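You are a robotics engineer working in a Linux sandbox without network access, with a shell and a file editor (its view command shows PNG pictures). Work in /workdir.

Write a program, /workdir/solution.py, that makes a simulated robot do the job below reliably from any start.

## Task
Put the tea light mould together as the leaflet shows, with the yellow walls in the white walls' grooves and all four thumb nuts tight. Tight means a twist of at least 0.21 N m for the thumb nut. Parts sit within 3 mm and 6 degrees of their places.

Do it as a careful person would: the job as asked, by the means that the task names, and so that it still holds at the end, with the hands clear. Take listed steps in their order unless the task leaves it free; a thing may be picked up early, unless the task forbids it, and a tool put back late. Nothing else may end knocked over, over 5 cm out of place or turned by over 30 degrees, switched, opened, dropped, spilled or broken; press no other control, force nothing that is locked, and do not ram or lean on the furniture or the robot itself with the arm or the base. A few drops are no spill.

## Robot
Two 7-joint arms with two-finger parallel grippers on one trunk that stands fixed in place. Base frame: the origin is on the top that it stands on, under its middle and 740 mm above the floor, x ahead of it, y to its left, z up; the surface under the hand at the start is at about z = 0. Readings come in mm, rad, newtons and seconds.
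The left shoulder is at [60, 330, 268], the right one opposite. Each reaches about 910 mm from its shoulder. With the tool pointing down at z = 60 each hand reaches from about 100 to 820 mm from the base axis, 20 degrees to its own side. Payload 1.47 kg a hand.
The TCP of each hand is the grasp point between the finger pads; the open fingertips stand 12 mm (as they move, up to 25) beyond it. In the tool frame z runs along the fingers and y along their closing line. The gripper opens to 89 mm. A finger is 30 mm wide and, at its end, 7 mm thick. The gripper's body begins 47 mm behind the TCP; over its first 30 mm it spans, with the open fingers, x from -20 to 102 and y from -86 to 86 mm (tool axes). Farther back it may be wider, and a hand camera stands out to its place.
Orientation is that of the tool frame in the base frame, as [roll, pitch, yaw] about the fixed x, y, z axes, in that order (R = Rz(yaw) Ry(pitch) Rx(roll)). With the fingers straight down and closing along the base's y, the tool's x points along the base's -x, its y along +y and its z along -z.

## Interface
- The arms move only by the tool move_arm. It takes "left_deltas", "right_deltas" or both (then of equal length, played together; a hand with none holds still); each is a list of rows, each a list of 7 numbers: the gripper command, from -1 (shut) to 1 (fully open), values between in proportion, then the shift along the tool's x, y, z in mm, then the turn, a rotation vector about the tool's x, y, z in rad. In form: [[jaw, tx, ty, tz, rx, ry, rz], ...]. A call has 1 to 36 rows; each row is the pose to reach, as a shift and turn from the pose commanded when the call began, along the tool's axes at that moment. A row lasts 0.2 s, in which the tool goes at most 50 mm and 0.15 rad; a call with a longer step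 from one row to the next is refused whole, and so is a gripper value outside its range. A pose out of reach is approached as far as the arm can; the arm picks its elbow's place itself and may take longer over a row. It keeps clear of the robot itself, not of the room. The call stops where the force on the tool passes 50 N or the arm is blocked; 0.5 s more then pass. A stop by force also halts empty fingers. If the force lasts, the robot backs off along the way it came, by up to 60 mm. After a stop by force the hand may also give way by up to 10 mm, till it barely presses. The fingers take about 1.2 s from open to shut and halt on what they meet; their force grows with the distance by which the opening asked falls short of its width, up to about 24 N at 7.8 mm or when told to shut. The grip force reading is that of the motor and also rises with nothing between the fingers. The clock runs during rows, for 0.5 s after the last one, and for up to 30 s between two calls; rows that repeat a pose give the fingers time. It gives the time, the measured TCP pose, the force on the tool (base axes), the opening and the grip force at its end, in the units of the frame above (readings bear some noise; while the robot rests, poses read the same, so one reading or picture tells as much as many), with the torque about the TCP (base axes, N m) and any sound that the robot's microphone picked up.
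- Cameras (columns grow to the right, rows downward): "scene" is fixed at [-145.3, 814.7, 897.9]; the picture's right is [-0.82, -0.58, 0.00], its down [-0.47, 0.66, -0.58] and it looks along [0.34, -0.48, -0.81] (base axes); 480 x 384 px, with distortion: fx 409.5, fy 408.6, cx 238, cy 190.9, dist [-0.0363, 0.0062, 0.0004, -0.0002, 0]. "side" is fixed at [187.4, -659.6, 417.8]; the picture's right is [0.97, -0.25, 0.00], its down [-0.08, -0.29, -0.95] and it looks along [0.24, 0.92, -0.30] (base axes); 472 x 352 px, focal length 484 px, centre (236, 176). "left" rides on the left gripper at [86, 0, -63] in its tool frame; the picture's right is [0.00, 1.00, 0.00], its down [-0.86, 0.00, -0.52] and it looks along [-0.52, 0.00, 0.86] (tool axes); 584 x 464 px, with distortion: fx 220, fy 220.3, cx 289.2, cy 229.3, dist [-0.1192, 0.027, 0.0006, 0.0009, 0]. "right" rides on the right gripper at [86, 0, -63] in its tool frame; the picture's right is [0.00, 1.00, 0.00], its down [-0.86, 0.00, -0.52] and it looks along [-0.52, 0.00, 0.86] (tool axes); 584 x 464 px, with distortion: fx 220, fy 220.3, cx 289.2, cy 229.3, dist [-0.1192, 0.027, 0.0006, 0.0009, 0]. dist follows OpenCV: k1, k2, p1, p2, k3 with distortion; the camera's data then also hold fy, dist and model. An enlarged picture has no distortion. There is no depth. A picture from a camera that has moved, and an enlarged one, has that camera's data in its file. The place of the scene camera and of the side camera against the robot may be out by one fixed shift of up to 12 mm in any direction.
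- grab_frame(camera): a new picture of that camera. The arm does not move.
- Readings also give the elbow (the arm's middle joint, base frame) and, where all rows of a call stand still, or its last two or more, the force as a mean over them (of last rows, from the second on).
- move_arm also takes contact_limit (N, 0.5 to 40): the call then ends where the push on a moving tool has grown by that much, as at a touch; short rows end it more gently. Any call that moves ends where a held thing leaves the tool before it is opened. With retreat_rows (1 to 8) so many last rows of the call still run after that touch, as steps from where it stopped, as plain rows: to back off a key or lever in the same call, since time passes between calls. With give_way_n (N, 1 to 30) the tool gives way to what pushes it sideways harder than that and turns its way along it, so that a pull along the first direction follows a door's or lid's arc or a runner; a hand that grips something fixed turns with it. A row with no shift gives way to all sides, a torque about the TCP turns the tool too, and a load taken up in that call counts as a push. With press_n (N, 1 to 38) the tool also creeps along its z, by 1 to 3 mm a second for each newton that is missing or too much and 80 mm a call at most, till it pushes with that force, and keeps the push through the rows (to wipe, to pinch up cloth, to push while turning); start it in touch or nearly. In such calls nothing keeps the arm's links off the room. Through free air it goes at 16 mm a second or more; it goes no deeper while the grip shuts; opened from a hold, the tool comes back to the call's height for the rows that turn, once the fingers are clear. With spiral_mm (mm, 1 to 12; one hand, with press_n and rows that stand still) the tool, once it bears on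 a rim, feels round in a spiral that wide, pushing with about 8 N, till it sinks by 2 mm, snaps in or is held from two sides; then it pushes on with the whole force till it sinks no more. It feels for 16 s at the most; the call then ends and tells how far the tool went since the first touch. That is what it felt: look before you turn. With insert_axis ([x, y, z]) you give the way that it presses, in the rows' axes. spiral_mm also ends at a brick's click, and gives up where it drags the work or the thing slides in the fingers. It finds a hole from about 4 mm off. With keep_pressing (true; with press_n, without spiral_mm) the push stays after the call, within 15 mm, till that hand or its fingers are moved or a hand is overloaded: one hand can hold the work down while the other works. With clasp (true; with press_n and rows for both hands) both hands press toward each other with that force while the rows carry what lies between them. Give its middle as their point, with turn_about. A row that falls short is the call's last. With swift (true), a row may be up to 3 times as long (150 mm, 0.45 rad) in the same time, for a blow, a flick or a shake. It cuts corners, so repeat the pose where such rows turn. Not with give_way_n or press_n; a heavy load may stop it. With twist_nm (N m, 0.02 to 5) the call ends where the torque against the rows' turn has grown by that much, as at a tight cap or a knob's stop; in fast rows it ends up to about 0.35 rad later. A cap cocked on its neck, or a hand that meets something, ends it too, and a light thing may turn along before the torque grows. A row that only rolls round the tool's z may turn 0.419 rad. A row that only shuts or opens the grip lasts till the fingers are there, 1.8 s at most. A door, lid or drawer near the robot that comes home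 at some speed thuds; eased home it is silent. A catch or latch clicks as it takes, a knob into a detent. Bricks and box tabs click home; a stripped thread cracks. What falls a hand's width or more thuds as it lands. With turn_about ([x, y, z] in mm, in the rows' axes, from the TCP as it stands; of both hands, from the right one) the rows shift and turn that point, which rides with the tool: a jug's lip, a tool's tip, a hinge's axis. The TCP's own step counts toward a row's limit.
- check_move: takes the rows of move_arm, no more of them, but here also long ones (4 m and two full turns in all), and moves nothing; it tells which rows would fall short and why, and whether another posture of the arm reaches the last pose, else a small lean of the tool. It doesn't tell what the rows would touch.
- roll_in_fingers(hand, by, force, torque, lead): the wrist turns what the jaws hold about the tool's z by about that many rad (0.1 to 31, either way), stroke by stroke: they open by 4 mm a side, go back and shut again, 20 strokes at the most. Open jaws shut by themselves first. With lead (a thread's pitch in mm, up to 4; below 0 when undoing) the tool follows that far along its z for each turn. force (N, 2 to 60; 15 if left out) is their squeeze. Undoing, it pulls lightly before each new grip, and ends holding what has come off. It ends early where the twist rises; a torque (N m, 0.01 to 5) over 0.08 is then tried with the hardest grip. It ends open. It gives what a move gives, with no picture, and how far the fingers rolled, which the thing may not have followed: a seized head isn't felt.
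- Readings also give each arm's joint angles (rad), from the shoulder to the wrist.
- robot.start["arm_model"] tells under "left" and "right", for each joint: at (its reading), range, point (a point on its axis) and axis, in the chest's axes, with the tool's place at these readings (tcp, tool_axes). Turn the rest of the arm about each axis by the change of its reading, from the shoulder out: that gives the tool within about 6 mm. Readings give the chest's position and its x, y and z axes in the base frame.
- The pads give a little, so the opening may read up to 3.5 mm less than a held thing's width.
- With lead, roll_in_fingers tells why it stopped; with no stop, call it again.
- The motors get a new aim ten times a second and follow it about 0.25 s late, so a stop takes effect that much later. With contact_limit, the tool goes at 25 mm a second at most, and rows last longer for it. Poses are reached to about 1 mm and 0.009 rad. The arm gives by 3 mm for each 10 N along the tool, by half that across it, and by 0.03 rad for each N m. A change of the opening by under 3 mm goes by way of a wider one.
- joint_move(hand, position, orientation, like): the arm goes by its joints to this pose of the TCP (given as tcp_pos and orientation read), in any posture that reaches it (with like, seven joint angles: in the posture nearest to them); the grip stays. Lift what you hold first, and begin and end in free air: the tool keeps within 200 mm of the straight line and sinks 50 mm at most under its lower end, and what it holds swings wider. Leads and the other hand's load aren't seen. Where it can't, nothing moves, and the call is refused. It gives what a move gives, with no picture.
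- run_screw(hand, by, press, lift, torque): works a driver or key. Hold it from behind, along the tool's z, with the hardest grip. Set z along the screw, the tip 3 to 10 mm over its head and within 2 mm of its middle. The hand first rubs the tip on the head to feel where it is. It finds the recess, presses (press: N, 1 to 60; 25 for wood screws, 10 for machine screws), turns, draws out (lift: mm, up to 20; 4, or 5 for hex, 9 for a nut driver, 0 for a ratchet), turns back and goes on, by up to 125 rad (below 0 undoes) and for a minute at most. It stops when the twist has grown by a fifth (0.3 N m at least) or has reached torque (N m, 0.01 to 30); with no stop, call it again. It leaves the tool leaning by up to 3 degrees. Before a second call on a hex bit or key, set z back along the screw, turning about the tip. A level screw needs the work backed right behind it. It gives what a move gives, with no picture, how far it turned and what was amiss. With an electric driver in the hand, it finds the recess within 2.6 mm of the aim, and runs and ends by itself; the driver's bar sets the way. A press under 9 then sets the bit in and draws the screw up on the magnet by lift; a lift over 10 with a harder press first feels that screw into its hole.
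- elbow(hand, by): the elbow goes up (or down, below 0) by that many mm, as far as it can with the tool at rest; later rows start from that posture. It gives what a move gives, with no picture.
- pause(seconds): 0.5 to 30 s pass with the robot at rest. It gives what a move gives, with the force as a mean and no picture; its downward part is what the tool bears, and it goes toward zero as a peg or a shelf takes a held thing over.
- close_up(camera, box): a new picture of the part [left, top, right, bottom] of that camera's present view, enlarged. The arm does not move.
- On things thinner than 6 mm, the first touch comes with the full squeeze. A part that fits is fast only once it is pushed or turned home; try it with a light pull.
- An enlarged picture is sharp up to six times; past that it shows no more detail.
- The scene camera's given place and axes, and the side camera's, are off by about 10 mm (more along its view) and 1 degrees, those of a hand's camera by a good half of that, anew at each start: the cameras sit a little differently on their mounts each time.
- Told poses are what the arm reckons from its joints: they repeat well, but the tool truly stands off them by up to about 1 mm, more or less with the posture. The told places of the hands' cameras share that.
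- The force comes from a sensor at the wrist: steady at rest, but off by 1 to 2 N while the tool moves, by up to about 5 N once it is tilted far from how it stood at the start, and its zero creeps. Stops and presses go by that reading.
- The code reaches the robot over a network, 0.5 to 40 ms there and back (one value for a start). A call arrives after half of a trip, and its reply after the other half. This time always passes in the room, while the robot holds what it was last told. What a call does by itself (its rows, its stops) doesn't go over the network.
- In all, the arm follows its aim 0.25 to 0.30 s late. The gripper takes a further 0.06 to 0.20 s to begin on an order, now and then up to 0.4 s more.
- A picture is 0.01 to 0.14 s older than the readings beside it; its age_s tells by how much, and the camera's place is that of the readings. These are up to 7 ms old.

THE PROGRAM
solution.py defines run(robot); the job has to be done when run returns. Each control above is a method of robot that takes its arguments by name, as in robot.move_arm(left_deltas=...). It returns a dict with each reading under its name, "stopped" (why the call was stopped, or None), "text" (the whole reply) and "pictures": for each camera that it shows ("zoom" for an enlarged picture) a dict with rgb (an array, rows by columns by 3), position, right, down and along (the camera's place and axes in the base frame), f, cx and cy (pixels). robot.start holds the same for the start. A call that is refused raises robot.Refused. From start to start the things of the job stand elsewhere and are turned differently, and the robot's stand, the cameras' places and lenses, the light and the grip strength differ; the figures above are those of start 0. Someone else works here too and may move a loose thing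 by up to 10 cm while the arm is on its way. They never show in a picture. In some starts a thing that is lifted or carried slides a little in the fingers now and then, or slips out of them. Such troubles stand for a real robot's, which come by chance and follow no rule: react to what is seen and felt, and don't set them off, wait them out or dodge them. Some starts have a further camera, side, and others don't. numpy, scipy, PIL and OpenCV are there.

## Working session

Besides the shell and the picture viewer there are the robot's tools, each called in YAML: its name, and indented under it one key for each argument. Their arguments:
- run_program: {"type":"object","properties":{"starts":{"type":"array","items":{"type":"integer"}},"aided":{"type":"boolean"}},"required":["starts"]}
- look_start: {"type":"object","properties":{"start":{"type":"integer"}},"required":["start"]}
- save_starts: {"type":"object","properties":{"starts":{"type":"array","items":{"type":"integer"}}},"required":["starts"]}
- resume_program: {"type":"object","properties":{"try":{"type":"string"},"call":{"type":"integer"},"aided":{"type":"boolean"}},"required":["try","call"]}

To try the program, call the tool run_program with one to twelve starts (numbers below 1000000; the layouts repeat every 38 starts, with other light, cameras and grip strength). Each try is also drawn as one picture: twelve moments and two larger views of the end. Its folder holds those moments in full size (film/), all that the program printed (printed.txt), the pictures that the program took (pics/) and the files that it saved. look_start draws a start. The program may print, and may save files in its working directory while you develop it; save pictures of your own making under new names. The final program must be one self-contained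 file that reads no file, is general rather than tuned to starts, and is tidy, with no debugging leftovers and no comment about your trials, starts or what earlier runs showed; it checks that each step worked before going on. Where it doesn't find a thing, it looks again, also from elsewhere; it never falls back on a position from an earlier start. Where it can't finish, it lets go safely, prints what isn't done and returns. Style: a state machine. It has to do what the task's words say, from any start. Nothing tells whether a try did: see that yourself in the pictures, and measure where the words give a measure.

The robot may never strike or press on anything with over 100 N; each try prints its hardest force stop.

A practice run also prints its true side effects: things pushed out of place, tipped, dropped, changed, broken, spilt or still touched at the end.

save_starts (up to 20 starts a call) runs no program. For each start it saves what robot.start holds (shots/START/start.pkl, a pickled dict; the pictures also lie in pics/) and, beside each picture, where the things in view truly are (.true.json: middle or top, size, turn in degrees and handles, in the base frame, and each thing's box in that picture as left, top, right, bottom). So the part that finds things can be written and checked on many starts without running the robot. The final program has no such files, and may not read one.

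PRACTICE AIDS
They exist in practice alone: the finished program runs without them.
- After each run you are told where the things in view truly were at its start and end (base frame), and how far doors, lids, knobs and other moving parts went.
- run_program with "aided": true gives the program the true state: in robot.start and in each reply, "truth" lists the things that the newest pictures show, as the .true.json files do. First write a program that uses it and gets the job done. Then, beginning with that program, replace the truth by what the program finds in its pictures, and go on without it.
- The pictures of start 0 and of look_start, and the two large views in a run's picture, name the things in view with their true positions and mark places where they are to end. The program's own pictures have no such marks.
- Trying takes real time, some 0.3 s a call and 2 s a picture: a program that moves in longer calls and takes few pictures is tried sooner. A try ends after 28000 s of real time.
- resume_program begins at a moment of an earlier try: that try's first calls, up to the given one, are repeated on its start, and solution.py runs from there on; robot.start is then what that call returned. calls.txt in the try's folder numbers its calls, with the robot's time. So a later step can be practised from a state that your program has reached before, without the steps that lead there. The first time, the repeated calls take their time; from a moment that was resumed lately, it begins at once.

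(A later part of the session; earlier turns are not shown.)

```bash
cd /workdir && cat src/d_world.py
```

```text
# ----------------------------------------------------------------------------
# What is where
# ----------------------------------------------------------------------------

TABLE_AREA = ((-80, -860), (760, 900))
LYING = (4, 4, 0.4, 0.002, 0.002, 0.04)
IN_SEAT = (1.5, 1.5, 1.5, 0.02, 0.02, 0.02)


class Floor:
    """Where the table's top is known to be, with nothing large and unknown standing on it."""

    CELL = 6.0

    def __init__(self):
        self.bare = False
        self.margins = None

    def add(self, views, things, covers):
        """Takes in what the views show; `covers` are the known things that are sure to stand on the table."""
        for view in views:
            top = TopMap([view], 0.0, NOT_TABLE, things, TABLE_AREA, self.CELL)
            self.bare = self.bare | (top.seen & (top.fill < 0.3))
        known = cv2.morphologyEx(self.bare.astype(np.uint8), cv2.MORPH_OPEN, np.ones((3, 3)))
        for shape, pose in covers:
            outline = (apply(pose, shape.corners)[:, :2] - TABLE_AREA[0]) / self.CELL
            cv2.fillConvexPoly(known, cv2.convexHull(np.rint(outline).astype(np.int32)), 1)
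        known = np.pad(known, 10)
        known = cv2.morphologyEx(known, cv2.MORPH_CLOSE, cv2.getStructuringElement(cv2.MORPH_ELLIPSE, (17, 17)))
        inside, outside = (cv2.distanceTransform(mask, cv2.DIST_L2, 5) for mask in (known, 1 - known))
        self.margins = self.CELL * (inside - outside)[10:-10, 10:-10]

    def margin(self, points):
        """How far inside the known part of the table each point is (negative outside)."""
        return sample(self.margins, (np.array(points)[None, :, :2] - TABLE_AREA[0]) / self.CELL)[0]


class Part:
    def __init__(self, kind, pose):
        self.kind, self.pose = kind, pose
        self.seat = None        # index into kind.seats, once it is on the mould
        self.on_plate = None    # its pose in the plate's frame there
        self.tight = False      # of a nut
        self.doubted = False    # whether it may have left its seat

    @property
    def upright(self):
        return self.pose[2, 2] > 0.999

    def lay(self, pose):
        """Sets the pose; a wall or bar is the same either way up."""
        self.pose = pose if self.kind.round or pose[2, 2] > 0 else pose @ turned(Y_AXIS, math.pi)


class World:
    def __init__(self, hands):
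        self.robot_parts = [(TRUNK, np.eye(4))] + [(ARM_BASE, shift(*h.shoulder[:2])) for h in hands]
        self.scenery = []
        self.rest = []
        self.floor = Floor()
        self.plate = None
        self.parts = []
        self.tumbled = set()    # the kinds of which a part may have come to lie any way up
        self.phantoms = []      # (kind, pose) of finds that a closer look did not bear out

    def things(self, *without):
        """Every known shape with its pose, but for the given parts or PLATE."""
        things = self.robot_parts + self.scenery + self.rest
        if self.plate is not None and PLATE not in without:
            things.append((PLATE, self.plate))
        return things + [(p.kind.shape, p.pose) for p in self.parts if p not in without]

    def clearance(self, movers, without=(), enough=20.0):
        things = self.things(*without)
        return min(separation(*mover, *thing, enough) for mover in movers for thing in things)

    def arm_clearance(self, balls, without=(), enough=20.0):
        """The clearance of an arm's links from the table and all on it; the robot itself minds the other arm."""
        room = min(enough + LINK_RADIUS, balls[:, 2].min())
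        for shape, pose in self.things(*without):
            near = np.linalg.norm(balls - apply(pose, shape.ball[0]), axis=1).min() < shape.ball[1] + room
            if near and shape is not ARM_BASE:
                room = min(room, shape.depth(pose, balls).min())
        return room - LINK_RADIUS

    def loose(self, kind=None):
        return [p for p in self.parts if p.seat is None and kind in (None, p.kind)]

    def seated(self, kind=None):
        return [p for p in self.parts if p.seat is not None and kind in (None, p.kind)]

    def open_seats(self, kind):
        taken = [p.seat for p in self.seated(kind)]
        return [i for i in range(len(kind.seats)) if i not in taken]

    def due(self):
        """The kind of part that the leaflet's next step is about, or None when all is done."""
        for kind in LEAFLET_ORDER:
            if self.open_seats(kind) or kind is NUT and not all(nut.tight for nut in self.seated(NUT)):
                return kind
        return None

    def missing(self, kind):
        return len(kind.seats) - sum(p.kind is kind for p in self.parts)

    def forget(self, part):
        if part in self.parts:
            self.parts.remove(part)

    def lies_on_mould(self, part):
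        points = apply(inverse(self.plate) @ part.pose, part.kind.shape.skin)
        return (np.abs(points[:, :2]) < (120, 62)).all(axis=1).any()

    def nearest_views(self, views, pose, count=2):
        views = [v for v in views if v.sees(pose[None, :3, 3] + UP * 60, []).all()] or views
        return sorted(views, key=lambda v: gap(v.camera, pose))[:count]

    # --- the plate and the scenery ---

    def move_plate(self, pose):
        self.plate = pose
        for part in self.seated():
            part.pose = pose @ part.on_plate

    def on_plate(self, pose):
        """The seated parts with the poses that they have if the plate has this one."""
        return [(part.kind.shape, pose @ part.on_plate) for part in self.seated()]

    def mould(self):
        """The plate with all that is seated on it, as one shape."""
        shape = Shape().add(PLATE, np.eye(4))
        for part in self.seated():
            shape.add(part.kind.shape, part.on_plate)
        return shape

    def track_plate(self, views, pose, reach, height_spread=0.7):
        """Moves the plate to where the views show it, within reach of the pose.

        Returns False if they show that it is not there, and None if too little of it is in sight.
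        """
        things, starts = self.things(PLATE, *self.seated()), [on_table(pose)]
        spread = (reach / 2.5, reach / 2.5, height_spread, 0.001, 0.001, reach / 350)
        if reach > 4:
            starts.append(fit_pose(views, self.mould(), starts[0], spread, reach, things, only=COLOURED).pose)
        fine = np.minimum(spread, (1, 1, 0.7, 0.001, 0.001, 0.004))
        fit = max((fit_pose(views, PLATE, start, fine, 2.5, things + self.on_plate(start)) for start in starts),
                  key=lambda fit: fit.score)
        if fit.count < 25:
            return None
        if fit.support >= 0.6:
            self.move_plate(fit.pose)
        return fit.support >= 0.6

    def calibrate(self, hand, views):
        """Fits the camera's place on the hand, and the plate, to views of it from all round."""
        mount, plate = hand.mount, on_table(self.plate)
        things = self.things(PLATE, *self.seated())
        for reach, spread, shape, only in ((24, 1.0, self.mould(), COLOURED), (6, 0.7, self.mould(), COLOURED),
                                           (2, 0.5, PLATE, None)):
            fit = Fit(views, shape, lambda x, view: (view.tool @ mount @ nudge(x[:6]), plate @ nudge(x[6:])),
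                      spread * np.array([5, 5, 10, 0.008, 0.008, 0.008, 5, 5, 0.1, 0.001, 0.001, 0.02]),
                      reach, things + self.on_plate(plate) * (shape is PLATE), only)
            mount, plate = mount @ nudge(fit.parameters[:6]), plate @ nudge(fit.parameters[6:])
        if fit.support >= 0.75:
            hand.mount, hand.calibrated = mount, True
            self.move_plate(plate)
        return hand.calibrated

    def find_plate(self, views):
        if self.plate is not None and self.track_plate(self.nearest_views(views, self.plate, 4), self.plate, 8):
            return True
        things = self.robot_parts + self.scenery
        pattern = Pattern.of_outline(rectangle(232, 112), BLUE, MAT_TOP)
        poses = TopMap(views, MAT_TOP, BLUE, things, TABLE_AREA, 3.0).matches(pattern, 3, 40)
        if self.seated(LONG_WALL):
            pattern = Pattern.of_outline(LONG_WALL.outline, PALE, WALL_TOP)
            walls = TopMap(views, WALL_TOP, PALE, things, TABLE_AREA).matches(pattern, 6, (60, 12))
            poses += [wall @ shift(y=side * STUD_Y) for wall in walls for side in (1, -1)]
        for pose in poses:
            if self.plate is not None and abs(wrap(yaw_of(pose) - yaw_of(self.plate))) > math.pi / 2:
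                pose = pose @ turned(UP, math.pi)
            if self.track_plate(self.nearest_views(views, pose, 1), pose, 10, 8.0):
                self.move_plate(on_table(self.plate))
                return True
        return False

    def find_scenery(self, views):
        """The standing leaflets and the clock face, which the hands have to keep clear of."""
        self.scenery = []
        foot = np.linspace(-200, 200, 15)
        ends = [(x, y) for x in (-6, 0, 6, 12) for y in (-226, 226)]
        leaflet = Pattern(PALE, 0.0, [(8, y) for y in foot], [(-8, y) for y in foot] + ends,
                          [(0, y) for y in foot], [(-1, 0)] * len(foot), np.arange(-24, 25) * 0.02)
        clock = Pattern.of_outline(polygon(110, 32), NOT_TABLE, 52.0)
        area = (TABLE_AREA[0], (660, TABLE_AREA[1][1]))
        for shape, pattern, count, spacing in 2 * [(LEAFLET, leaflet, 8, (12, 25))] + [(CLOCK, clock, 3, 30)]:
            top = TopMap(views, pattern.height, pattern.tint, self.things(), area, 3.0)
            fits = [fit_pose(self.nearest_views(views, pose), shape, pose, (6, 12, 1, 0.003, 0.003, 0.015), 20,
                             self.things()) for pose in top.matches(pattern, count, spacing)]
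            fits = [fit for fit in fits if fit.support > 0.7 and fit.score > 0.45 and fit.count > 20
                    and all(separation(shape, fit.pose, *thing, 1.0) > 0 for thing in self.scenery)]
            if fits:
                self.scenery.append((shape, on_table(max(fits, key=lambda fit: fit.merit).pose)))

    def note_floor(self, views):
        covers = [thing for thing in self.things() if thing[0] is not LEAFLET]
        self.floor.add(views, self.things(), covers)

    def note_rest(self):
        bars = [p for p in self.loose(BAR) if p.pose[2, 3] > REST_TOP]
        if not self.rest and len(bars) == 2 and gap(bars[0].pose, bars[1].pose) < 100:
            along = bars[1].pose[:2, 3] - bars[0].pose[:2, 3]
            self.rest = [(BAR_REST, upright(*(bars[0].pose[:2, 3] + along / 2), 0, math.atan2(along[0], -along[1])))]

    # --- the parts ---

    def fit_part(self, views, kind, pose, reach, part=None, free=False):
        """The fit of a part near the pose, or None where the pictures do not bear it out.

        Unless it is free, the part keeps its height and tilt.
        """
        things = self.things(part)
        for may_flip in (kind in self.tumbled or not kind.round, False):
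            if free:
                fit = fit_pose(views, kind.shape, pose, 4 * np.r_[1, 1, 1, turn_per_mm(kind)], reach, things, pose)
            else:
                fit = fit_pose(views, kind.shape, pose, LYING, reach, things)
                fit.pose = upright(*fit.pose[:2, 3], pose[2, 3], fit.parameters[5]) @ frame(pose[:3, :3])
            if not (may_flip and fit.support > 0.4 and lies_flipped(views, kind, fit.pose, things)):
                break
            pose = fit.pose @ kind.flip
            if not free:
                pose = raised(pose, kind.shape.bottom(fit.pose) - kind.shape.bottom(pose))
        share, _ = tint_share(views, kind, fit.pose, things)
        return fit if fit.support >= 0.6 and fit.count >= 14 and share >= 0.45 else None

    def standing_fits(self, views, kind, area):
        """Fits of parts that stand the right way up on the table or the rest."""
        fits = []
        for level in (REST_TOP, 0.0) if kind is BAR else (0.0,):
            pattern = Pattern.of_outline(kind.outline, kind.tint, level + kind.height)
            top = TopMap(views, pattern.height, kind.tint, self.things(), area)
            for pose in top.matches(pattern, self.missing(kind) + 4, (kind.length * 0.6, kind.width * 0.6)):
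                fits.append(self.fit_part(self.nearest_views(views, pose), kind,
                                          raised(pose, level + kind.height / 2), 6))
        return [fit for fit in fits if fit]

    def fallen_fits(self, views, kind, spot, hints):
        """Fits of parts that lie in any way; one that is all but level is made so."""
        fits = []
        for pose in hints + TintedSpace(views, kind.tint, self.things(), spot).matches(kind, 8):
            fit = self.fit_part(views, kind, pose, 6, free=True)
            level = fit and self.fit_part(views, kind, levelled(kind, fit.pose), 3)
            if level and level.score > 0.93 * fit.score:
                level.merit, fit = max(level.merit, 1.05 * fit.merit), level
            fits.append(fit)
        return [fit for fit in fits if fit and (kind.shape.bottom(fit.pose) < 4
                                                or self.clearance([(kind.shape, fit.pose)]) < 4)]

    def credible(self, kind, fit):
        """Whether a fit is good, and in a place where a part can be."""
        refuted = sum(k is kind and gap(pose, fit.pose) < 8 for k, pose in self.phantoms) > 1
        body = Shape().block(*np.outer(kind.size, (-0.33, 0.33)))
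        return (fit.support > 0.7 and fit.score > 0.44 and not refuted and kind.shape.bottom(fit.pose) > -3.5
                and self.floor.margin([fit.pose[:3, 3]])[0] > -20 and self.clearance([(body, fit.pose)], [PLATE]) > -1)

    def adopt(self, kind, fits):
        """Takes the best of the fits for the missing parts of that kind."""
        for fit in sorted(fits, key=lambda f: -f.merit):
            if self.missing(kind) and self.credible(kind, fit):
                self.parts.append(Part(kind, fit.pose))
                self.parts[-1].lay(fit.pose)
                self.note_seat(self.parts[-1])

    def note_seat(self, part):
        """Counts a part as seated if it lies in an open seat, or a nut if it is on a stud."""
        kind = part.kind
        for seat in self.open_seats(kind):
            for turn in kind.turns:
                place = kind.seats[seat] @ turned(UP, turn)
                off = inverse(self.plate @ place) @ part.pose
                on_stud = kind is NUT and np.linalg.norm(off[:2, 3]) < 3 and -3 < off[2, 3] < 10 and off[2, 2] > 0.96
                if on_stud or np.linalg.norm(off[:3, 3]) < 2.4 and np.linalg.norm(turn_of(off)) < 0.06 + 0.14 * kind.round:
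                    part.seat, part.on_plate = seat, raised(place, off[2, 3] * on_stud)
                    part.pose = self.plate @ part.on_plate
                    return

    def confirm(self, views, part):
        """True if the views show the part, False if they show that it is not so, else None."""
        things = self.things(part)
        share, sight = tint_share(views, part.kind, part.pose, things)
        if sight < 0.4:
            return None
        if part.seat is not None:
            fit = fit_pose(views, part.kind.shape, part.pose, IN_SEAT, 4, things)
            return bool(share > 0.4 and fit.support > 0.55 and np.linalg.norm(fit.parameters[:3]) < 2.8)
        fit = self.fit_part(views, part.kind, part.pose, 9, part)
        if fit:
            part.lay(fit.pose)
            return True
        return False if sight > 0.9 or share < 0.4 else None

    def find_missing(self, views, spot):
        for kind in filter(self.missing, LEAFLET_ORDER):
            fits = self.standing_fits(views, kind, (spot[:2, 3] - 260, spot[:2, 3] + 260))
            if kind in self.tumbled:
                seats = [self.plate @ kind.seats[seat] for seat in self.open_seats(kind)]
                hints = [fit.pose for fit in fits] + [seat for seat in seats if gap(seat, spot) < 260]
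                fits = self.fallen_fits(views, kind, spot, hints)
            self.adopt(kind, fits)

    def take_in(self, views, spot):
        """Brings the surroundings of a spot up to date; returns the places of parts that were gone."""
        self.note_floor(views)
        self.find_missing(views, spot)
        exposed = [p for p in self.parts if (p.seat is None or p.doubted) and gap(p.pose, spot) < 190]
        gone = [part for part in exposed if self.confirm(views, part) is False]
        for part in exposed:
            part.doubted = False
        for part in gone:
            self.forget(part)
            if self.tumbled or part.seat is not None:
                self.tumbled.add(part.kind)
        if gone:
            self.find_missing(views, spot)
        for part in gone:       # one that is nowhere else, while its tint shows in its seat, is still there
            if (self.missing(part.kind) and part.seat in self.open_seats(part.kind)
                    and tint_share(views, part.kind, part.pose, self.things())[0] > 0.5):
                self.parts.append(part)
        return [part.pose for part in gone]


def levelled(kind, pose):
    """The nearest pose in which the part rests on a face (or its side), on the table if it is close to it."""
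    up = pose[2, :3]
    axis = np.abs(up).argmax()
    own_up = unit(up * (1, 1, 0)) if kind.round and axis < 2 else np.eye(3)[axis] * np.sign(up[axis])
    pose = tilted(pose, pose[:3, :3] @ own_up, UP)
    bottom = kind.shape.bottom(pose)
    return raised(pose, -bottom) if abs(bottom) < 4 else pose
```

```bash
cd /workdir && cat src/e_hand.py
```

```text
# ----------------------------------------------------------------------------
# An arm with its gripper and camera
# ----------------------------------------------------------------------------

FINGERS_DOWN = frame(np.diag([1.0, -1.0, -1.0]))
ROW_SHIFT, ROW_TURN, MAX_ROWS = 46.0, 0.138, 36
UPPER_ARM, FOREARM, ELBOW_OFFSET, WRIST_OFFSET, WRIST_BACK = 297.7, 351.2, 77.5, 76.0, 247.0
LINK_RADIUS = 56.0


def tool_pose(x, y, z, yaw, lean=0.0):
    """Fingers down with the camera toward `yaw`; a positive lean swings them toward the camera."""
    return upright(x, y, z, yaw) @ FINGERS_DOWN @ nudge((0, 0, 0, 0, lean, 0))


def heading(tool):
    """The yaw of a tool pose, taken from its closing line."""
    return math.atan2(tool[0, 1], -tool[1, 1])


def between(a, b, part):
    step = inverse(a) @ b
    return a @ nudge(np.r_[step[:3, 3], turn_of(step)] * part)


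def eased(count):
    """Fractions of a way for about that many rows, with half steps at both ends."""
    steps = np.r_[0.5, np.ones(count - 1), 0.5] if count > 1 else np.ones(1)
    return np.cumsum(steps) / steps.sum()


def link_balls(elbow, wrist, hinge):
    """The middles of balls that cover the forearm and the wrist."""
    return np.vstack([np.linspace(wrist, elbow, 5)[1:], wrist + 48 * hinge, wrist - 48 * hinge])


class Hand:
    def __init__(self, robot, name):
        self.robot, self.name = robot, name
        model, picture = robot.start["arm_model"][name], robot.start["pictures"][name]
        self.model, self.chest = model, shift(*robot.start["chest position"])
        self.shoulder = apply(self.chest, model["point"][0])
        self.side = math.copysign(1, self.shoulder[1])
        self.roll_sign = -math.copysign(1, np.dot(model["axis"][6], np.array(model["tool_axes"])[:, 2]))
        self.read(robot.start)
        self.aim = self.tool
        self.came_by = []       # the ends of the last way travelled, the later first
        self.jaw = 2 * self.opening / FULL_OPENING - 1
        self.lens = Lens(picture)
        self.told_mount = inverse(self.tool) @ camera_pose(picture)
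        self.mount, self.calibrated = self.told_mount, False
        self.table_colour = table_colour(picture["rgb"])

    def read(self, reply):
        turn = Rotation.from_euler("xyz", reply[self.name + "_orientation"]).as_matrix()
        self.tool = frame(turn, reply[self.name + "_tcp_pos"])
        self.opening = reply[self.name + "_width"]
        self.force = np.array(reply[self.name + "_force"])
        self.elbow = np.array(reply[self.name + "_elbow"])
        self.joints = reply[self.name + "_joint angles"]

    def set_opening(self, opening):
        """Sets the opening that the next rows ask for."""
        self.jaw = float(np.clip(2 * opening / FULL_OPENING - 1, -1, 1))

    # --- reach ---

    def bearing(self, tool):
        return math.atan2(tool[1, 3] - self.shoulder[1], tool[0, 3] - self.shoulder[0])

    def roll(self, tool):
        """The tool's yaw against the arm's bearing: about the angle of the last joint."""
        return wrap(heading(tool) - self.bearing(tool))

    def present_roll(self):
        joint = self.roll_sign * self.joints[6]
        return joint + wrap(self.roll(self.aim) - joint)

    def stretch_strain(self, tool):
        """0 where the wrist is easy to place, more near the arm's limits, infinite beyond them."""
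        points = apply(tool, [(0, 0, -WRIST_BACK), (0, 0, 0), self.mount[:3, 3]]) - self.shoulder
        along = points[0] @ tool[:3, 2]
        stretch = math.hypot(math.sqrt(points[0] @ points[0] - along ** 2) - WRIST_OFFSET, along)
        to_own_base = np.hypot(*points[1:, :2].T).min()
        to_other_arm = (np.hypot(points[:, 0], points[:, 1] + 2 * self.shoulder[1]) + (0, 0, 70)).min()
        if not 100 < stretch < 643 or abs(self.bearing(tool)) > 2.6 or to_own_base < 115 or to_other_arm < 150:
            return math.inf
        return (max(0, 160 - stretch) / 8 + max(0, stretch - 560) / 12 + max(0, 150 - to_own_base) / 6
                + max(0, 230 - to_other_arm) / 20 + max(0, 180 - to_other_arm) / 4)

    def strain(self, tool):
        roll = abs(self.roll(tool))
        return self.stretch_strain(tool) + (max(0, roll - 2.5) * 6 if roll < 3.0 else math.inf)

    def highest_elbow(self, wrist):
        span = np.linalg.norm(wrist - self.shoulder)
        way = (wrist - self.shoulder) / span
        along = min(max((span ** 2 + UPPER_ARM ** 2 - FOREARM ** 2) / (2 * span), -UPPER_ARM), UPPER_ARM)
        return self.shoulder + along * way + math.sqrt(UPPER_ARM ** 2 - along ** 2) * square_to(way, UP)

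    def links(self, tool):
        """Where the forearm and the wrist are expected at a tool pose, with the elbow up."""
        axis = tool[:3, 2]
        wrist = bend = tool[:3, 3] - WRIST_BACK * axis
        for _ in range(2):
            elbow = self.highest_elbow(wrist)
            back = unit(elbow - wrist + ELBOW_OFFSET * square_to(unit(elbow - wrist), elbow - self.shoulder))
            wrist = bend + WRIST_OFFSET * square_to(axis, back)
        balls = link_balls(elbow, wrist, square_to(axis, cross(axis, back)))
        side = unit(cross(UP, bend - self.shoulder))
        if abs(axis @ side) < 0.45 and cross(back, axis) @ side > -0.3:     # the wrist may bend backward here
            balls = np.vstack([balls, link_balls(elbow, bend - WRIST_OFFSET * square_to(axis, UP), side)])
        return balls

    def present_joints(self):
        """A point on each joint's axis, and the axis."""
        pose, points, axes = self.chest, [], []
        for point, axis, change in zip(self.model["point"], self.model["axis"],
                                       np.subtract(self.joints, self.model["at"])):
            points.append(apply(pose, point))
            axes.append(pose[:3, :3] @ axis)
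            pose = pose @ shift(*point) @ turned(np.array(axis), change) @ inverse(shift(*point))
        return points, axes

    def present_links(self):
        points, axes = self.present_joints()
        return link_balls(points[3], points[4], axes[5])

    def sweep(self, start, start_roll, goal, lift=0.0, round_shoulder=False):
        """Poses from start to goal that turn the tool the way round that the last joint allows."""
        ends = [start, goal]
        leans = [upright(0, 0, 0, -heading(t)) @ frame(t[:3, :3]) for t in ends]
        radii = [np.linalg.norm(t[:2, 3] - self.shoulder[:2]) for t in ends]

        def pose_at(part):
            mix = np.array([1 - part, part])
            place = shift(*mix @ [t[:3, 3] for t in ends])
            if round_shoulder:
                bearing = mix @ [self.bearing(t) for t in ends]
                place[:2, 3] = self.shoulder[:2] + mix @ radii * np.array([math.cos(bearing), math.sin(bearing)])
            place[2, 3] += lift * min(1.0, 4 * part, 4 * (1 - part))
            yaw = self.bearing(place) + mix @ (start_roll, self.roll(goal))
            return place @ upright(0, 0, 0, yaw) @ between(*leans, part)

        parts = np.linspace(0, 1, 41)
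        fine = [pose_at(part) for part in parts]
        steps = [inverse(a) @ b for a, b in zip(fine, fine[1:])]
        rows = np.r_[0, np.cumsum([max(np.linalg.norm(s[:3, 3]) / ROW_SHIFT, np.linalg.norm(turn_of(s)) / ROW_TURN,
                                       1e-6) for s in steps])]
        return [pose_at(np.interp(part * rows[-1], rows, parts)) for part in eased(math.ceil(rows[-1]))]

    def rows(self, poses, start=None):
        rows, back, turn = [], inverse(self.aim if start is None else start), np.zeros(3)
        for pose in poses:
            step = back @ pose
            options = [turn_of(step) + k * 2 * math.pi * unit(turn_of(step)) for k in (0, -1, 1)]
            turn = min(options, key=lambda option: np.linalg.norm(option - turn))
            rows.append([self.jaw, *map(float, step[:3, 3]), *map(float, turn)])
        return rows

    def can_follow(self, poses):
        try:
            reply = self.robot.check_move(**{self.name + "_deltas": self.rows(poses)})
        except self.robot.Refused:
            return False
        return "fall short" not in reply["text"]

    # --- motion ---

    def follow(self, poses, **options):
        """Goes through the poses; returns why the robot stopped, or None."""
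        for first in range(0, len(poses), MAX_ROWS):
            leg = poses[first:first + MAX_ROWS]
            reply = self.robot.move_arm(**{self.name + "_deltas": self.rows(leg)}, **options)
            self.update(reply, leg[-1])
            if reply["stopped"]:
                return reply["stopped"]
        return None

    def update(self, reply, asked=None):
        """Keeps `aim`, the pose that the robot was last commanded, in step with the readings."""
        self.read(reply)
        unloaded = self.tool
        if np.linalg.norm(self.force) > 5:
            unloaded = self.tool @ shift(*-(self.force @ self.tool[:3, :3]) * (0.15, 0.15, 0.3))
        miss = None if asked is None or reply["stopped"] else inverse(asked) @ unloaded
        if miss is not None and np.linalg.norm(miss[:3, 3]) < 2.5 and np.linalg.norm(turn_of(miss)) < 0.02:
            self.aim = between(asked, unloaded, 0.25)
        else:
            self.aim = unloaded

    def line(self, goal, step=ROW_SHIFT, hold=0, **options):
        way = inverse(self.aim) @ goal
        count = math.ceil(max(np.linalg.norm(way[:3, 3]) / step, np.linalg.norm(turn_of(way)) / ROW_TURN, 1e-6))
        return self.follow([between(self.aim, goal, part) for part in eased(count)] + [goal] * hold, **options)

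    def raise_elbow(self, tolerance):
        lack = self.highest_elbow(self.present_joints()[0][4])[2] - self.elbow[2]
        if lack > tolerance:
            self.update(self.robot.elbow(hand=self.name, by=float(lack)), self.aim)

    def grip(self, opening):
        self.set_opening(opening)
        self.follow([self.aim])

    def press(self, force, **options):
        """Pushes straight down with that force; returns why the robot stopped, or None."""
        reply = self.robot.move_arm(**{self.name + "_deltas": self.rows([self.aim] * 4)}, press_n=force,
                                    insert_axis=(-UP @ self.aim[:3, :3]).tolist(), **options)
        self.update(reply)
        return reply["stopped"]

    def screw(self, by, torque, lead, calls=5):
        """Rolls what is between the fingers until something stops it; returns the angle and the reason."""
        rolled = 0.0
        for _ in range(calls):
            reply = self.robot.roll_in_fingers(hand=self.name, by=by, torque=torque, lead=lead)
            self.update(reply)
            self.set_opening(self.opening)
            rolled += reply["fingers rolled"]
            if reply["stopped"]:
                break
        return rolled, reply["stopped"]

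    def pause(self, seconds=0.5):
        self.update(self.robot.pause(seconds=seconds), self.aim)

    # --- pictures ---

    def picture(self):
        return View(self.robot.grab_frame(camera=self.name)["pictures"][self.name], self)

    def close_up(self, shape, pose, margin):
        """An enlarged picture of the place where the shape is expected."""
        points = apply(inverse(self.tool @ self.mount) @ pose, shape.skin)
        points = points[self.lens.shows(points)]
        if not len(points):
            return self.picture()
        pixels = self.lens.pixels(points)
        pad = margin * self.lens.focal[0] / np.median(points[:, 2])
        low, high = pixels.min(axis=0) - pad, pixels.max(axis=0) + pad
        half = np.maximum((high - low) / 2, self.lens.size / 12)
        box = np.r_[np.maximum((low + high) / 2 - half, 0), np.minimum((low + high) / 2 + half, self.lens.size)]
        return View(self.robot.close_up(camera=self.name, box=box.tolist())["pictures"]["zoom"], self)
```

```bash
cd /workdir && cat src/f_plan.py
```

```text
# ----------------------------------------------------------------------------
# Planning: which hand, which hold, which seat, and by which way
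# ----------------------------------------------------------------------------

CARRY_HEIGHT = 105.0        # of a carried part's underside: over the studs and nuts
HOVER = 95.0                # how far back from a hold the hand looks before it goes in
LEANS = (0.0, 0.25, -0.25, 0.5, -0.5, 0.75)
LEAN_RANGE = (-0.56, 1.6)   # farther back, the camera would meet the table
TWELFTHS = np.arange(24) * math.pi / 12
PAD_CORNERS = np.array([(x, 0, z) for x in (-15, 15) for z in (0, -36)])
PAD = np.array([(x, 0, z) for x in np.arange(-14.25, 15, 1.5) for z in np.arange(-0.75, -36, -1.5)])
PAD_CELL = 1.5 ** 2


class Hold:
    """A way to hold a part: the tool's pose in the part's frame, and the width between the fingers."""

    def __init__(self, tool, width, price):
        self.tool, self.width, self.price = tool, width, price

    @property
    def fingertips(self):
        return self.tool @ shift(z=fingertip(self.width))


@functools.lru_cache(maxsize=None)
def seating_holds(kind):
    """The holds from which a part can go to its seat, the plainest first."""
    offsets = (0.0, 30.0, -30.0) if kind is LONG_WALL else (0.0,)
    sides = (0.0, math.pi) if kind is LONG_WALL else (0.0,)
    holds = []
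    for lean, offset, side in itertools.product(LEANS[:1] if kind is NUT else LEANS, offsets, sides):
        height = kind.tip_height - kind.height / 2 + 8.0 * abs(math.sin(lean))
        tool = tool_pose(offset, 0, height, 0.0, lean) @ shift(7.0 * np.sign(lean), 0, -fingertip(kind.width))
        holds.append(Hold(turned(UP, side) @ tool, kind.width, 7 * abs(lean) ** 0.5 + abs(offset) / 8))
    return sorted(holds, key=lambda hold: hold.price)


def slant(tool):
    """The sine of the angle between the fingers and the vertical."""
    return math.hypot(*tool[:2, 2])


def stand_offs(tool):
    """The poses from which a tool pose is approached: a slanting hand first stops higher up."""
    hover = tool @ shift(z=-HOVER)
    return [raised(hover, 80 * slant(tool)), hover] if slant(tool) > 0.55 else [hover]


def slant_price(tool):
    """What the attitude of a tool pose counts against a hold; infinite if it is out of the question."""
    lean, side = math.atan2(tool[2, 0], -tool[2, 2]), abs(tool[2, 1])
    return 2 * lean ** 2 + 12 * side if LEAN_RANGE[0] < lean < LEAN_RANGE[1] and side < 0.6 else math.inf


def stance(kind, up):
    """The pose of a part that rests on the table with that direction of its own upward."""
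    pose = tilted(np.eye(4), np.array(up), UP)
    return raised(pose, -kind.shape.bottom(pose))


@functools.lru_cache(maxsize=None)
def onward_holds(kind, up):
    """The best hold of each sort with which a part in that stance is turned further toward standing right."""
    best = {}
    for hold, next_up in turning_holds(kind, stance(kind, up), (0,), (0,)):
        level = abs(hold.tool[:3, 1] @ up) < 0.01
        if level and kind.regrips(next_up) < kind.regrips(up):
            best.setdefault((*hold.tool[:3, 1].round(2), *next_up.round(2)), hold)
    return list(best.values())[:8]


def turning_holds(kind, pose, offsets=(0, 1, -1, 2, -2), lifts=(0, 6, 14)):
    """Holds for a part as it lies, each with the direction in the part that is to be up when it is set down."""
    lying_up, holds = pose[2, :3], []
    askew = angle_between(pose, levelled(kind, pose)) > 0.3
    bases = [turned(UP, turn) for turn in (TWELFTHS if kind.round else TWELFTHS[::6])]
    bases += [turned(X_AXIS, turn) for turn in (math.pi / 2, -math.pi / 2)]
    for basis, axis, sign in itertools.product(bases, (0, 2), (1, -1)):
        closing, up = basis[:3, 1], sign * basis[:3, axis]
        width, along = kind.size[np.abs(closing).argmax()], unit(np.cross(closing, lying_up))
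        if width > FULL_OPENING - 8 or kind.regrips(up) > kind.regrips(lying_up) + askew:
            continue
        set_down = stance(kind, up)
        for angle in np.arange(48) * math.pi / 24:
            attitude = basis @ turned(Y_AXIS, angle)
            price = slant_price(pose @ attitude) + slant_price(set_down @ attitude) + 25 * kind.regrips(up)
            for offset, lift in itertools.product(offsets, lifts) if price < math.inf else ():
                tips = shift(*offset * kind.length / 8 * along + lift * lying_up) @ attitude @ shift(z=10)
                for way, margin in ((lying_up, 1.4), (up, -0.5 if kind is NUT else 1.6)):
                    lack = (kind.shape.corners @ way).min() + margin - (apply(tips, PAD_CORNERS) @ way).min()
                    tips = shift(*max(lack, 0) * way) @ tips
                area = PAD_CELL * np.sum(kind.shape.depth(np.eye(4), apply(tips, PAD + (0, width / 2 - 0.6, 0))) < 0)
                if area > 25:
                    extra = 5 * kind.length / area + 1.5 * abs(offset) + lift / 6
                    holds.append((Hold(tips @ shift(z=-fingertip(width)), width, price + extra), up))
    return sorted(holds, key=lambda pair: pair[0].price)


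class Station:
    """A tool pose at which a part is taken or left, with the opening of the fingers there."""

    def __init__(self, tool, opening, cost, seat=None):
        self.tool, self.opening, self.cost, self.seat = tool, opening, cost, seat


class Plan:
    def __init__(self, hand, part, hold, pick, place, plate):
        self.hand, self.part, self.width, self.pick = hand, part, hold.width, pick
        self.on_part = inverse(part.pose) @ pick.tool       # the tool in the frame of the lying part
        self.in_hand = inverse(hold.tool)                   # the held part in the tool's frame
        self.cost = (hold.price + pick.cost + place.cost + gap(pick.tool, place.tool) / 1000
                     + 0.1 * abs(hand.roll(pick.tool) - hand.roll(place.tool)) + 3 * (not hand.calibrated))
        self.attempts = 0
        self.touched = False    # whether the fingers have come near the part
        self.aim_at(place, plate)

    def aim_at(self, place, plate):
        self.place = place
        self.target = inverse(plate) @ place.tool @ self.in_hand    # where the part goes, in the plate's frame

    @property
    def load(self):
        return self.part, self.in_hand

    def over(self, tool):
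        """The tool pose raised so that the held part is at carrying height."""
        return raised(tool, max(CARRY_HEIGHT - self.part.kind.shape.bottom(tool @ self.in_hand), 0.0))


class Planner:
    def __init__(self, world, hands):
        self.world, self.hands = world, hands
        self.spurned = []       # tool poses at which something went wrong

    # --- ways ---

    def room(self, hand, tool, opening, load=None, enough=16.0):
        """The clearances of the arm, and of the gripper with its load: (part, pose in the tool's frame)."""
        movers, held = [(gripper(round(opening)), tool)], []
        if load is not None:
            movers.append((load[0].kind.shape, tool @ load[1]))
            held.append(load[0])
        return np.array([self.world.arm_clearance(hand.links(tool), held, enough),
                         self.world.clearance(movers, held, enough)])

    def ways(self, hand, start, start_roll, goal, opening, load=None):
        """Lists of poses from start to goal that stay in reach and clear of everything known."""
        needed = np.minimum(*(self.room(hand, pose, opening, load) for pose in (start, goal))) - (6.0, 1.0)
        limit = max(hand.stretch_strain(start), hand.stretch_strain(goal)) + 3
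        for lift, round_shoulder in itertools.product((0.0, 70.0, 170.0, 260.0), (False, True)):
            poses = hand.sweep(start, start_roll, goal, lift, round_shoulder)
            halfway = [between(a, b, 0.5) for a, b in zip(poses, poses[1:])]
            if all(hand.stretch_strain(pose) <= limit and all(self.room(hand, pose, opening, load) >= needed)
                   for pose in poses + halfway):
                yield poses

    def lifting(self, plan, tool):
        """The poses by which a part is lifted: straight up, but first out from under the clock face."""
        start = tool
        movers = [(gripper(round(plan.width)), raised(tool, 35)), (plan.part.kind.shape, raised(tool @ plan.in_hand, 35))]
        if any(separation(*mover, *thing, 4.0) < 4 for mover in movers for thing in self.world.scenery):
            start = raised(tool, 3) @ shift(z=-50)
        return [start, plan.over(start)]

    def rehearse(self, plan):
        """The station of the plan that the arm cannot get to, or None if it can go through all of it."""
        hand, stops = plan.hand, stand_offs(plan.pick.tool)
        picking = thinned(hand.sweep(hand.aim, hand.present_roll(), stops[0], round_shoulder=True), 11)
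        picking += stops[1:] + [plan.pick.tool]
        if not hand.can_follow(picking):
            return plan.pick
        if plan.part.seat is None:
            lifted, over = self.lifting(plan, plan.pick.tool)[-1], plan.over(plan.place.tool)
            across = next(self.ways(hand, lifted, hand.roll(lifted), over, plan.width, plan.load), None)
            placing = [plan.place.tool, plan.place.tool @ shift(z=-HOVER)]
            if across is None or not hand.can_follow(picking + [lifted] + thinned(across, 16) + placing):
                return plan.place
        return None

    def viewpoints(self, hand, spot, roll):
        """A few tool poses at that roll from which the camera has a plate-sized spot in sight, the best first."""
        away = spot[:2, 3] - hand.shoulder[:2]
        bearing, distance = math.atan2(away[1], away[0]), np.linalg.norm(away)
        rim = apply(spot, ring(1.0, MAT_TOP, 12) * (125, 70, 1))
        aside, options = upright(0, 0, 0, bearing + roll)[:2, 1] * 55, []
        for back, lean, height in itertools.product((0, 60, -60, 130, -130, 220, -220), (0.0, 0.35, -0.35), (175, 300)):
            tool = tool_pose(*hand.shoulder[:2] + unit(away) * (distance - back) + aside, height, bearing + roll, lean)
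            camera, fingers = tool @ hand.mount, gripper(round(hand.opening), False)
            seen = hand.lens.shows(apply(inverse(camera), rim), 15) & ~fingers.hides(tool, camera[:3, 3], rim, 3)
            safe = height == 300 or self.world.floor.margin([tool[:3, 3], camera[:3, 3]]).min() > 0
            if safe and hand.strain(tool) < 4 and seen.mean() > 0.5 and all(self.room(hand, tool, hand.opening, None, 25) >= 24):
                options.append((hand.strain(tool) + abs(back) / 100 + 2 * abs(lean) + height / 25 - 6 * seen.mean(), tool))
        return [tool for _, tool in sorted(options, key=lambda option: option[0])[:3]]

    # --- stations ---

    def station(self, hand, part, tool, width, seat=None, placing=False):
        """The station at a tool pose, or None if the arm does not reach it or the gripper does not fit."""
        ways_out = [tool @ shift(z=-HOVER)] + [raised(tool, 70)] * placing
        stops = [tool] + ways_out + stand_offs(tool)[:-1]
        cost = max(map(hand.strain, stops)) + (0.15 + 0.8 * slant(tool) ** 4) * abs(hand.roll(tool))
        if cost == math.inf or gripper(round(width)).bottom(tool) < 0.5:
            return None
        cost += 4 * sum(gap(tool, bad) < 25 and angle_between(tool, bad) < 0.4 for bad in self.spurned)
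        poses = stops + [between(tool, way_out, 0.3) for way_out in ways_out]
        stations = []
        for play, price in ((16, 0.0), (10, 1.0), (6, 3.0), (3.5, 8.0)):
            opening = min(width + play, FULL_OPENING)
            room = self.world.clearance([(gripper(round(opening)), pose) for pose in poses], [part], 8.0)
            if room > 0.7:
                stations.append(Station(tool, opening, cost + price + (8.0 - room) ** 2 / 10, seat))
            if room > 5 or room < -7:
                break
        if not stations:
            return None
        station = min(stations, key=lambda s: s.cost)
        room = self.world.arm_clearance(np.vstack([hand.links(pose) for pose in stops[:2]]), [part], 40.0)
        station.cost += (40.0 - room) ** 2 / 250
        return station if room > 5 else None

    def picks(self, hand, part, hold, turns):
        tools = [part.pose @ turned(UP, turn) @ hold.tool for turn in turns]
        return [s for s in (self.station(hand, part, tool, hold.width) for tool in tools) if s]

    def seat_places(self, hand, part, hold):
        kind, stations = part.kind, []
        for seat, turn in itertools.product(self.world.open_seats(kind), kind.turns):
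            tool = self.world.plate @ kind.seats[seat] @ turned(UP, turn) @ hold.tool
            stations.append(self.station(hand, part, tool, hold.width, seat, True))
        return [s for s in stations if s]

    def free_spots(self, part, count=6):
        """Open places on the table where the hands work well, with their price; the best, well apart."""
        grid = np.array(list(itertools.product(range(180, 520, 20), range(-260, 660, 20), [10.0])))
        room = np.min([shape.depth(pose, grid) for shape, pose in self.world.things(part)]
                      + [self.world.floor.margin(grid) - 20], axis=0)
        wanted = max(part.kind.length / 2 + 40, 110)
        prices = np.maximum(wanted - room, 0) / 12 + np.linalg.norm(grid - part.pose[:3, 3], axis=1) / 800
        for hand in self.hands:
            near_plate = gap(shift(*hand.shoulder), self.world.plate) < 500
            prices += [min(hand.stretch_strain(tool_pose(x, y, 30, 0)), 1.0 + 3 * near_plate) for x, y, _ in grid]
        spots = []
        for i in np.argsort(prices):
            if room[i] > 30 and len(spots) < count and all(math.dist(grid[i, :2], s[1:]) > 70 for s in spots):
                spots.append((prices[i], *grid[i, :2]))
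        return spots

    def table_places(self, hand, part, hold, up, spots, count=5):
        """The best stations that leave the part on the table with that direction of its own upward."""
        kind, resting = part.kind, stance(part.kind, up)
        resting = raised(resting, max(0.0, 1.6 - apply(resting @ hold.fingertips, PAD_CORNERS)[:, 2].min()))
        stations = []
        for (price, x, y), turn in itertools.product(spots, TWELFTHS[::2]):
            pose = upright(x, y, 0, turn) @ resting
            room = min(self.world.clearance([(kind.shape, pose)], [part], 35.0),
                       self.world.floor.margin(apply(pose, kind.shape.corners)).min() - 20)
            station = room > 10 and self.station(hand, part, pose @ hold.tool, hold.width, placing=True)
            if station:
                station.cost += price + (35 - room) / 8
                stations.append(station)
        stations.sort(key=lambda s: s.cost)
        if kind.regrips(up):
            del stations[6 * count:]
            for station in stations:
                pose = station.tool @ inverse(hold.tool)
                onward = [self.station(each, part, pose @ other.tool, other.width)
                          for other in onward_holds(kind, tuple(up.round(6))) for each in self.hands]
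                station.cost += min((s.cost for s in onward if s), default=20.0)
        return sorted(stations, key=lambda s: s.cost)[:count]

    # --- plans ---

    def combine(self, hand, part, hold, picks, places):
        return [Plan(hand, part, hold, pick, place, self.world.plate) for pick in picks for place in places]

    def direct_plans(self, part):
        """Plans that take an upright part straight to a seat."""
        plans = []
        for hold, hand in itertools.product(seating_holds(part.kind) if part.upright else (), self.hands):
            if len(plans) > 3 and hold.price + 3 * (not hand.calibrated) > min(plan.cost for plan in plans) + 1:
                continue
            picks = self.picks(hand, part, hold, part.kind.turns)
            plans += self.combine(hand, part, hold, picks, self.seat_places(hand, part, hold) if picks else [])
        return plans

    def shunt_plans(self, part, variety=10):
        """Plans that set the part down on the table, in a better place or a better way up, to be gripped anew."""
        if part.kind.round and abs(part.pose[2, 2]) < 0.999:
            part.pose = part.pose @ turned(UP, math.atan2(part.pose[2, 1], part.pose[2, 0]))
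        plans, spots = [], self.free_spots(part)
        for (hold, up), hand in itertools.product(turning_holds(part.kind, part.pose), self.hands):
            picks = self.picks(hand, part, hold, [0.0])
            if picks and separation(gripper(round(hold.width + 5)), hold.tool, part.kind.shape, np.eye(4), 2.0) > 0.5:
                plans += self.combine(hand, part, hold, picks, self.table_places(hand, part, hold, up, spots))
                if len(plans) > 5 * variety:
                    break
        return plans

    def tightening_plans(self, nut):
        hold = seating_holds(NUT)[0]
        return [Plan(hand, nut, hold, pick, pick, self.world.plate)
                for hand in self.hands for pick in self.picks(hand, nut, hold, NUT.turns)]

    def places_for_load(self, plan, to_seat):
        """Where the part that is in the hand can go, the best first."""
        hand, part, hold = plan.hand, plan.part, Hold(inverse(plan.in_hand), plan.width, 0.0)
        places = self.seat_places(hand, part, hold) if to_seat else []
        spots = self.free_spots(part)
        ups = [sign * axis for axis in np.eye(3) for sign in (1, -1)]
        for up in sorted(ups, key=part.kind.regrips):
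            if not places and slant_price(stance(part.kind, up) @ hold.tool) < math.inf:
                places = self.table_places(hand, part, hold, up, spots, 12)
        return sorted(places, key=lambda s: s.cost + 0.1 * abs(hand.roll(s.tool) - hand.present_roll()))


def thinned(poses, count):
    return [poses[int(i)] for i in np.linspace(len(poses) - 1, 0, min(count, len(poses)), endpoint=False)[::-1]]
```

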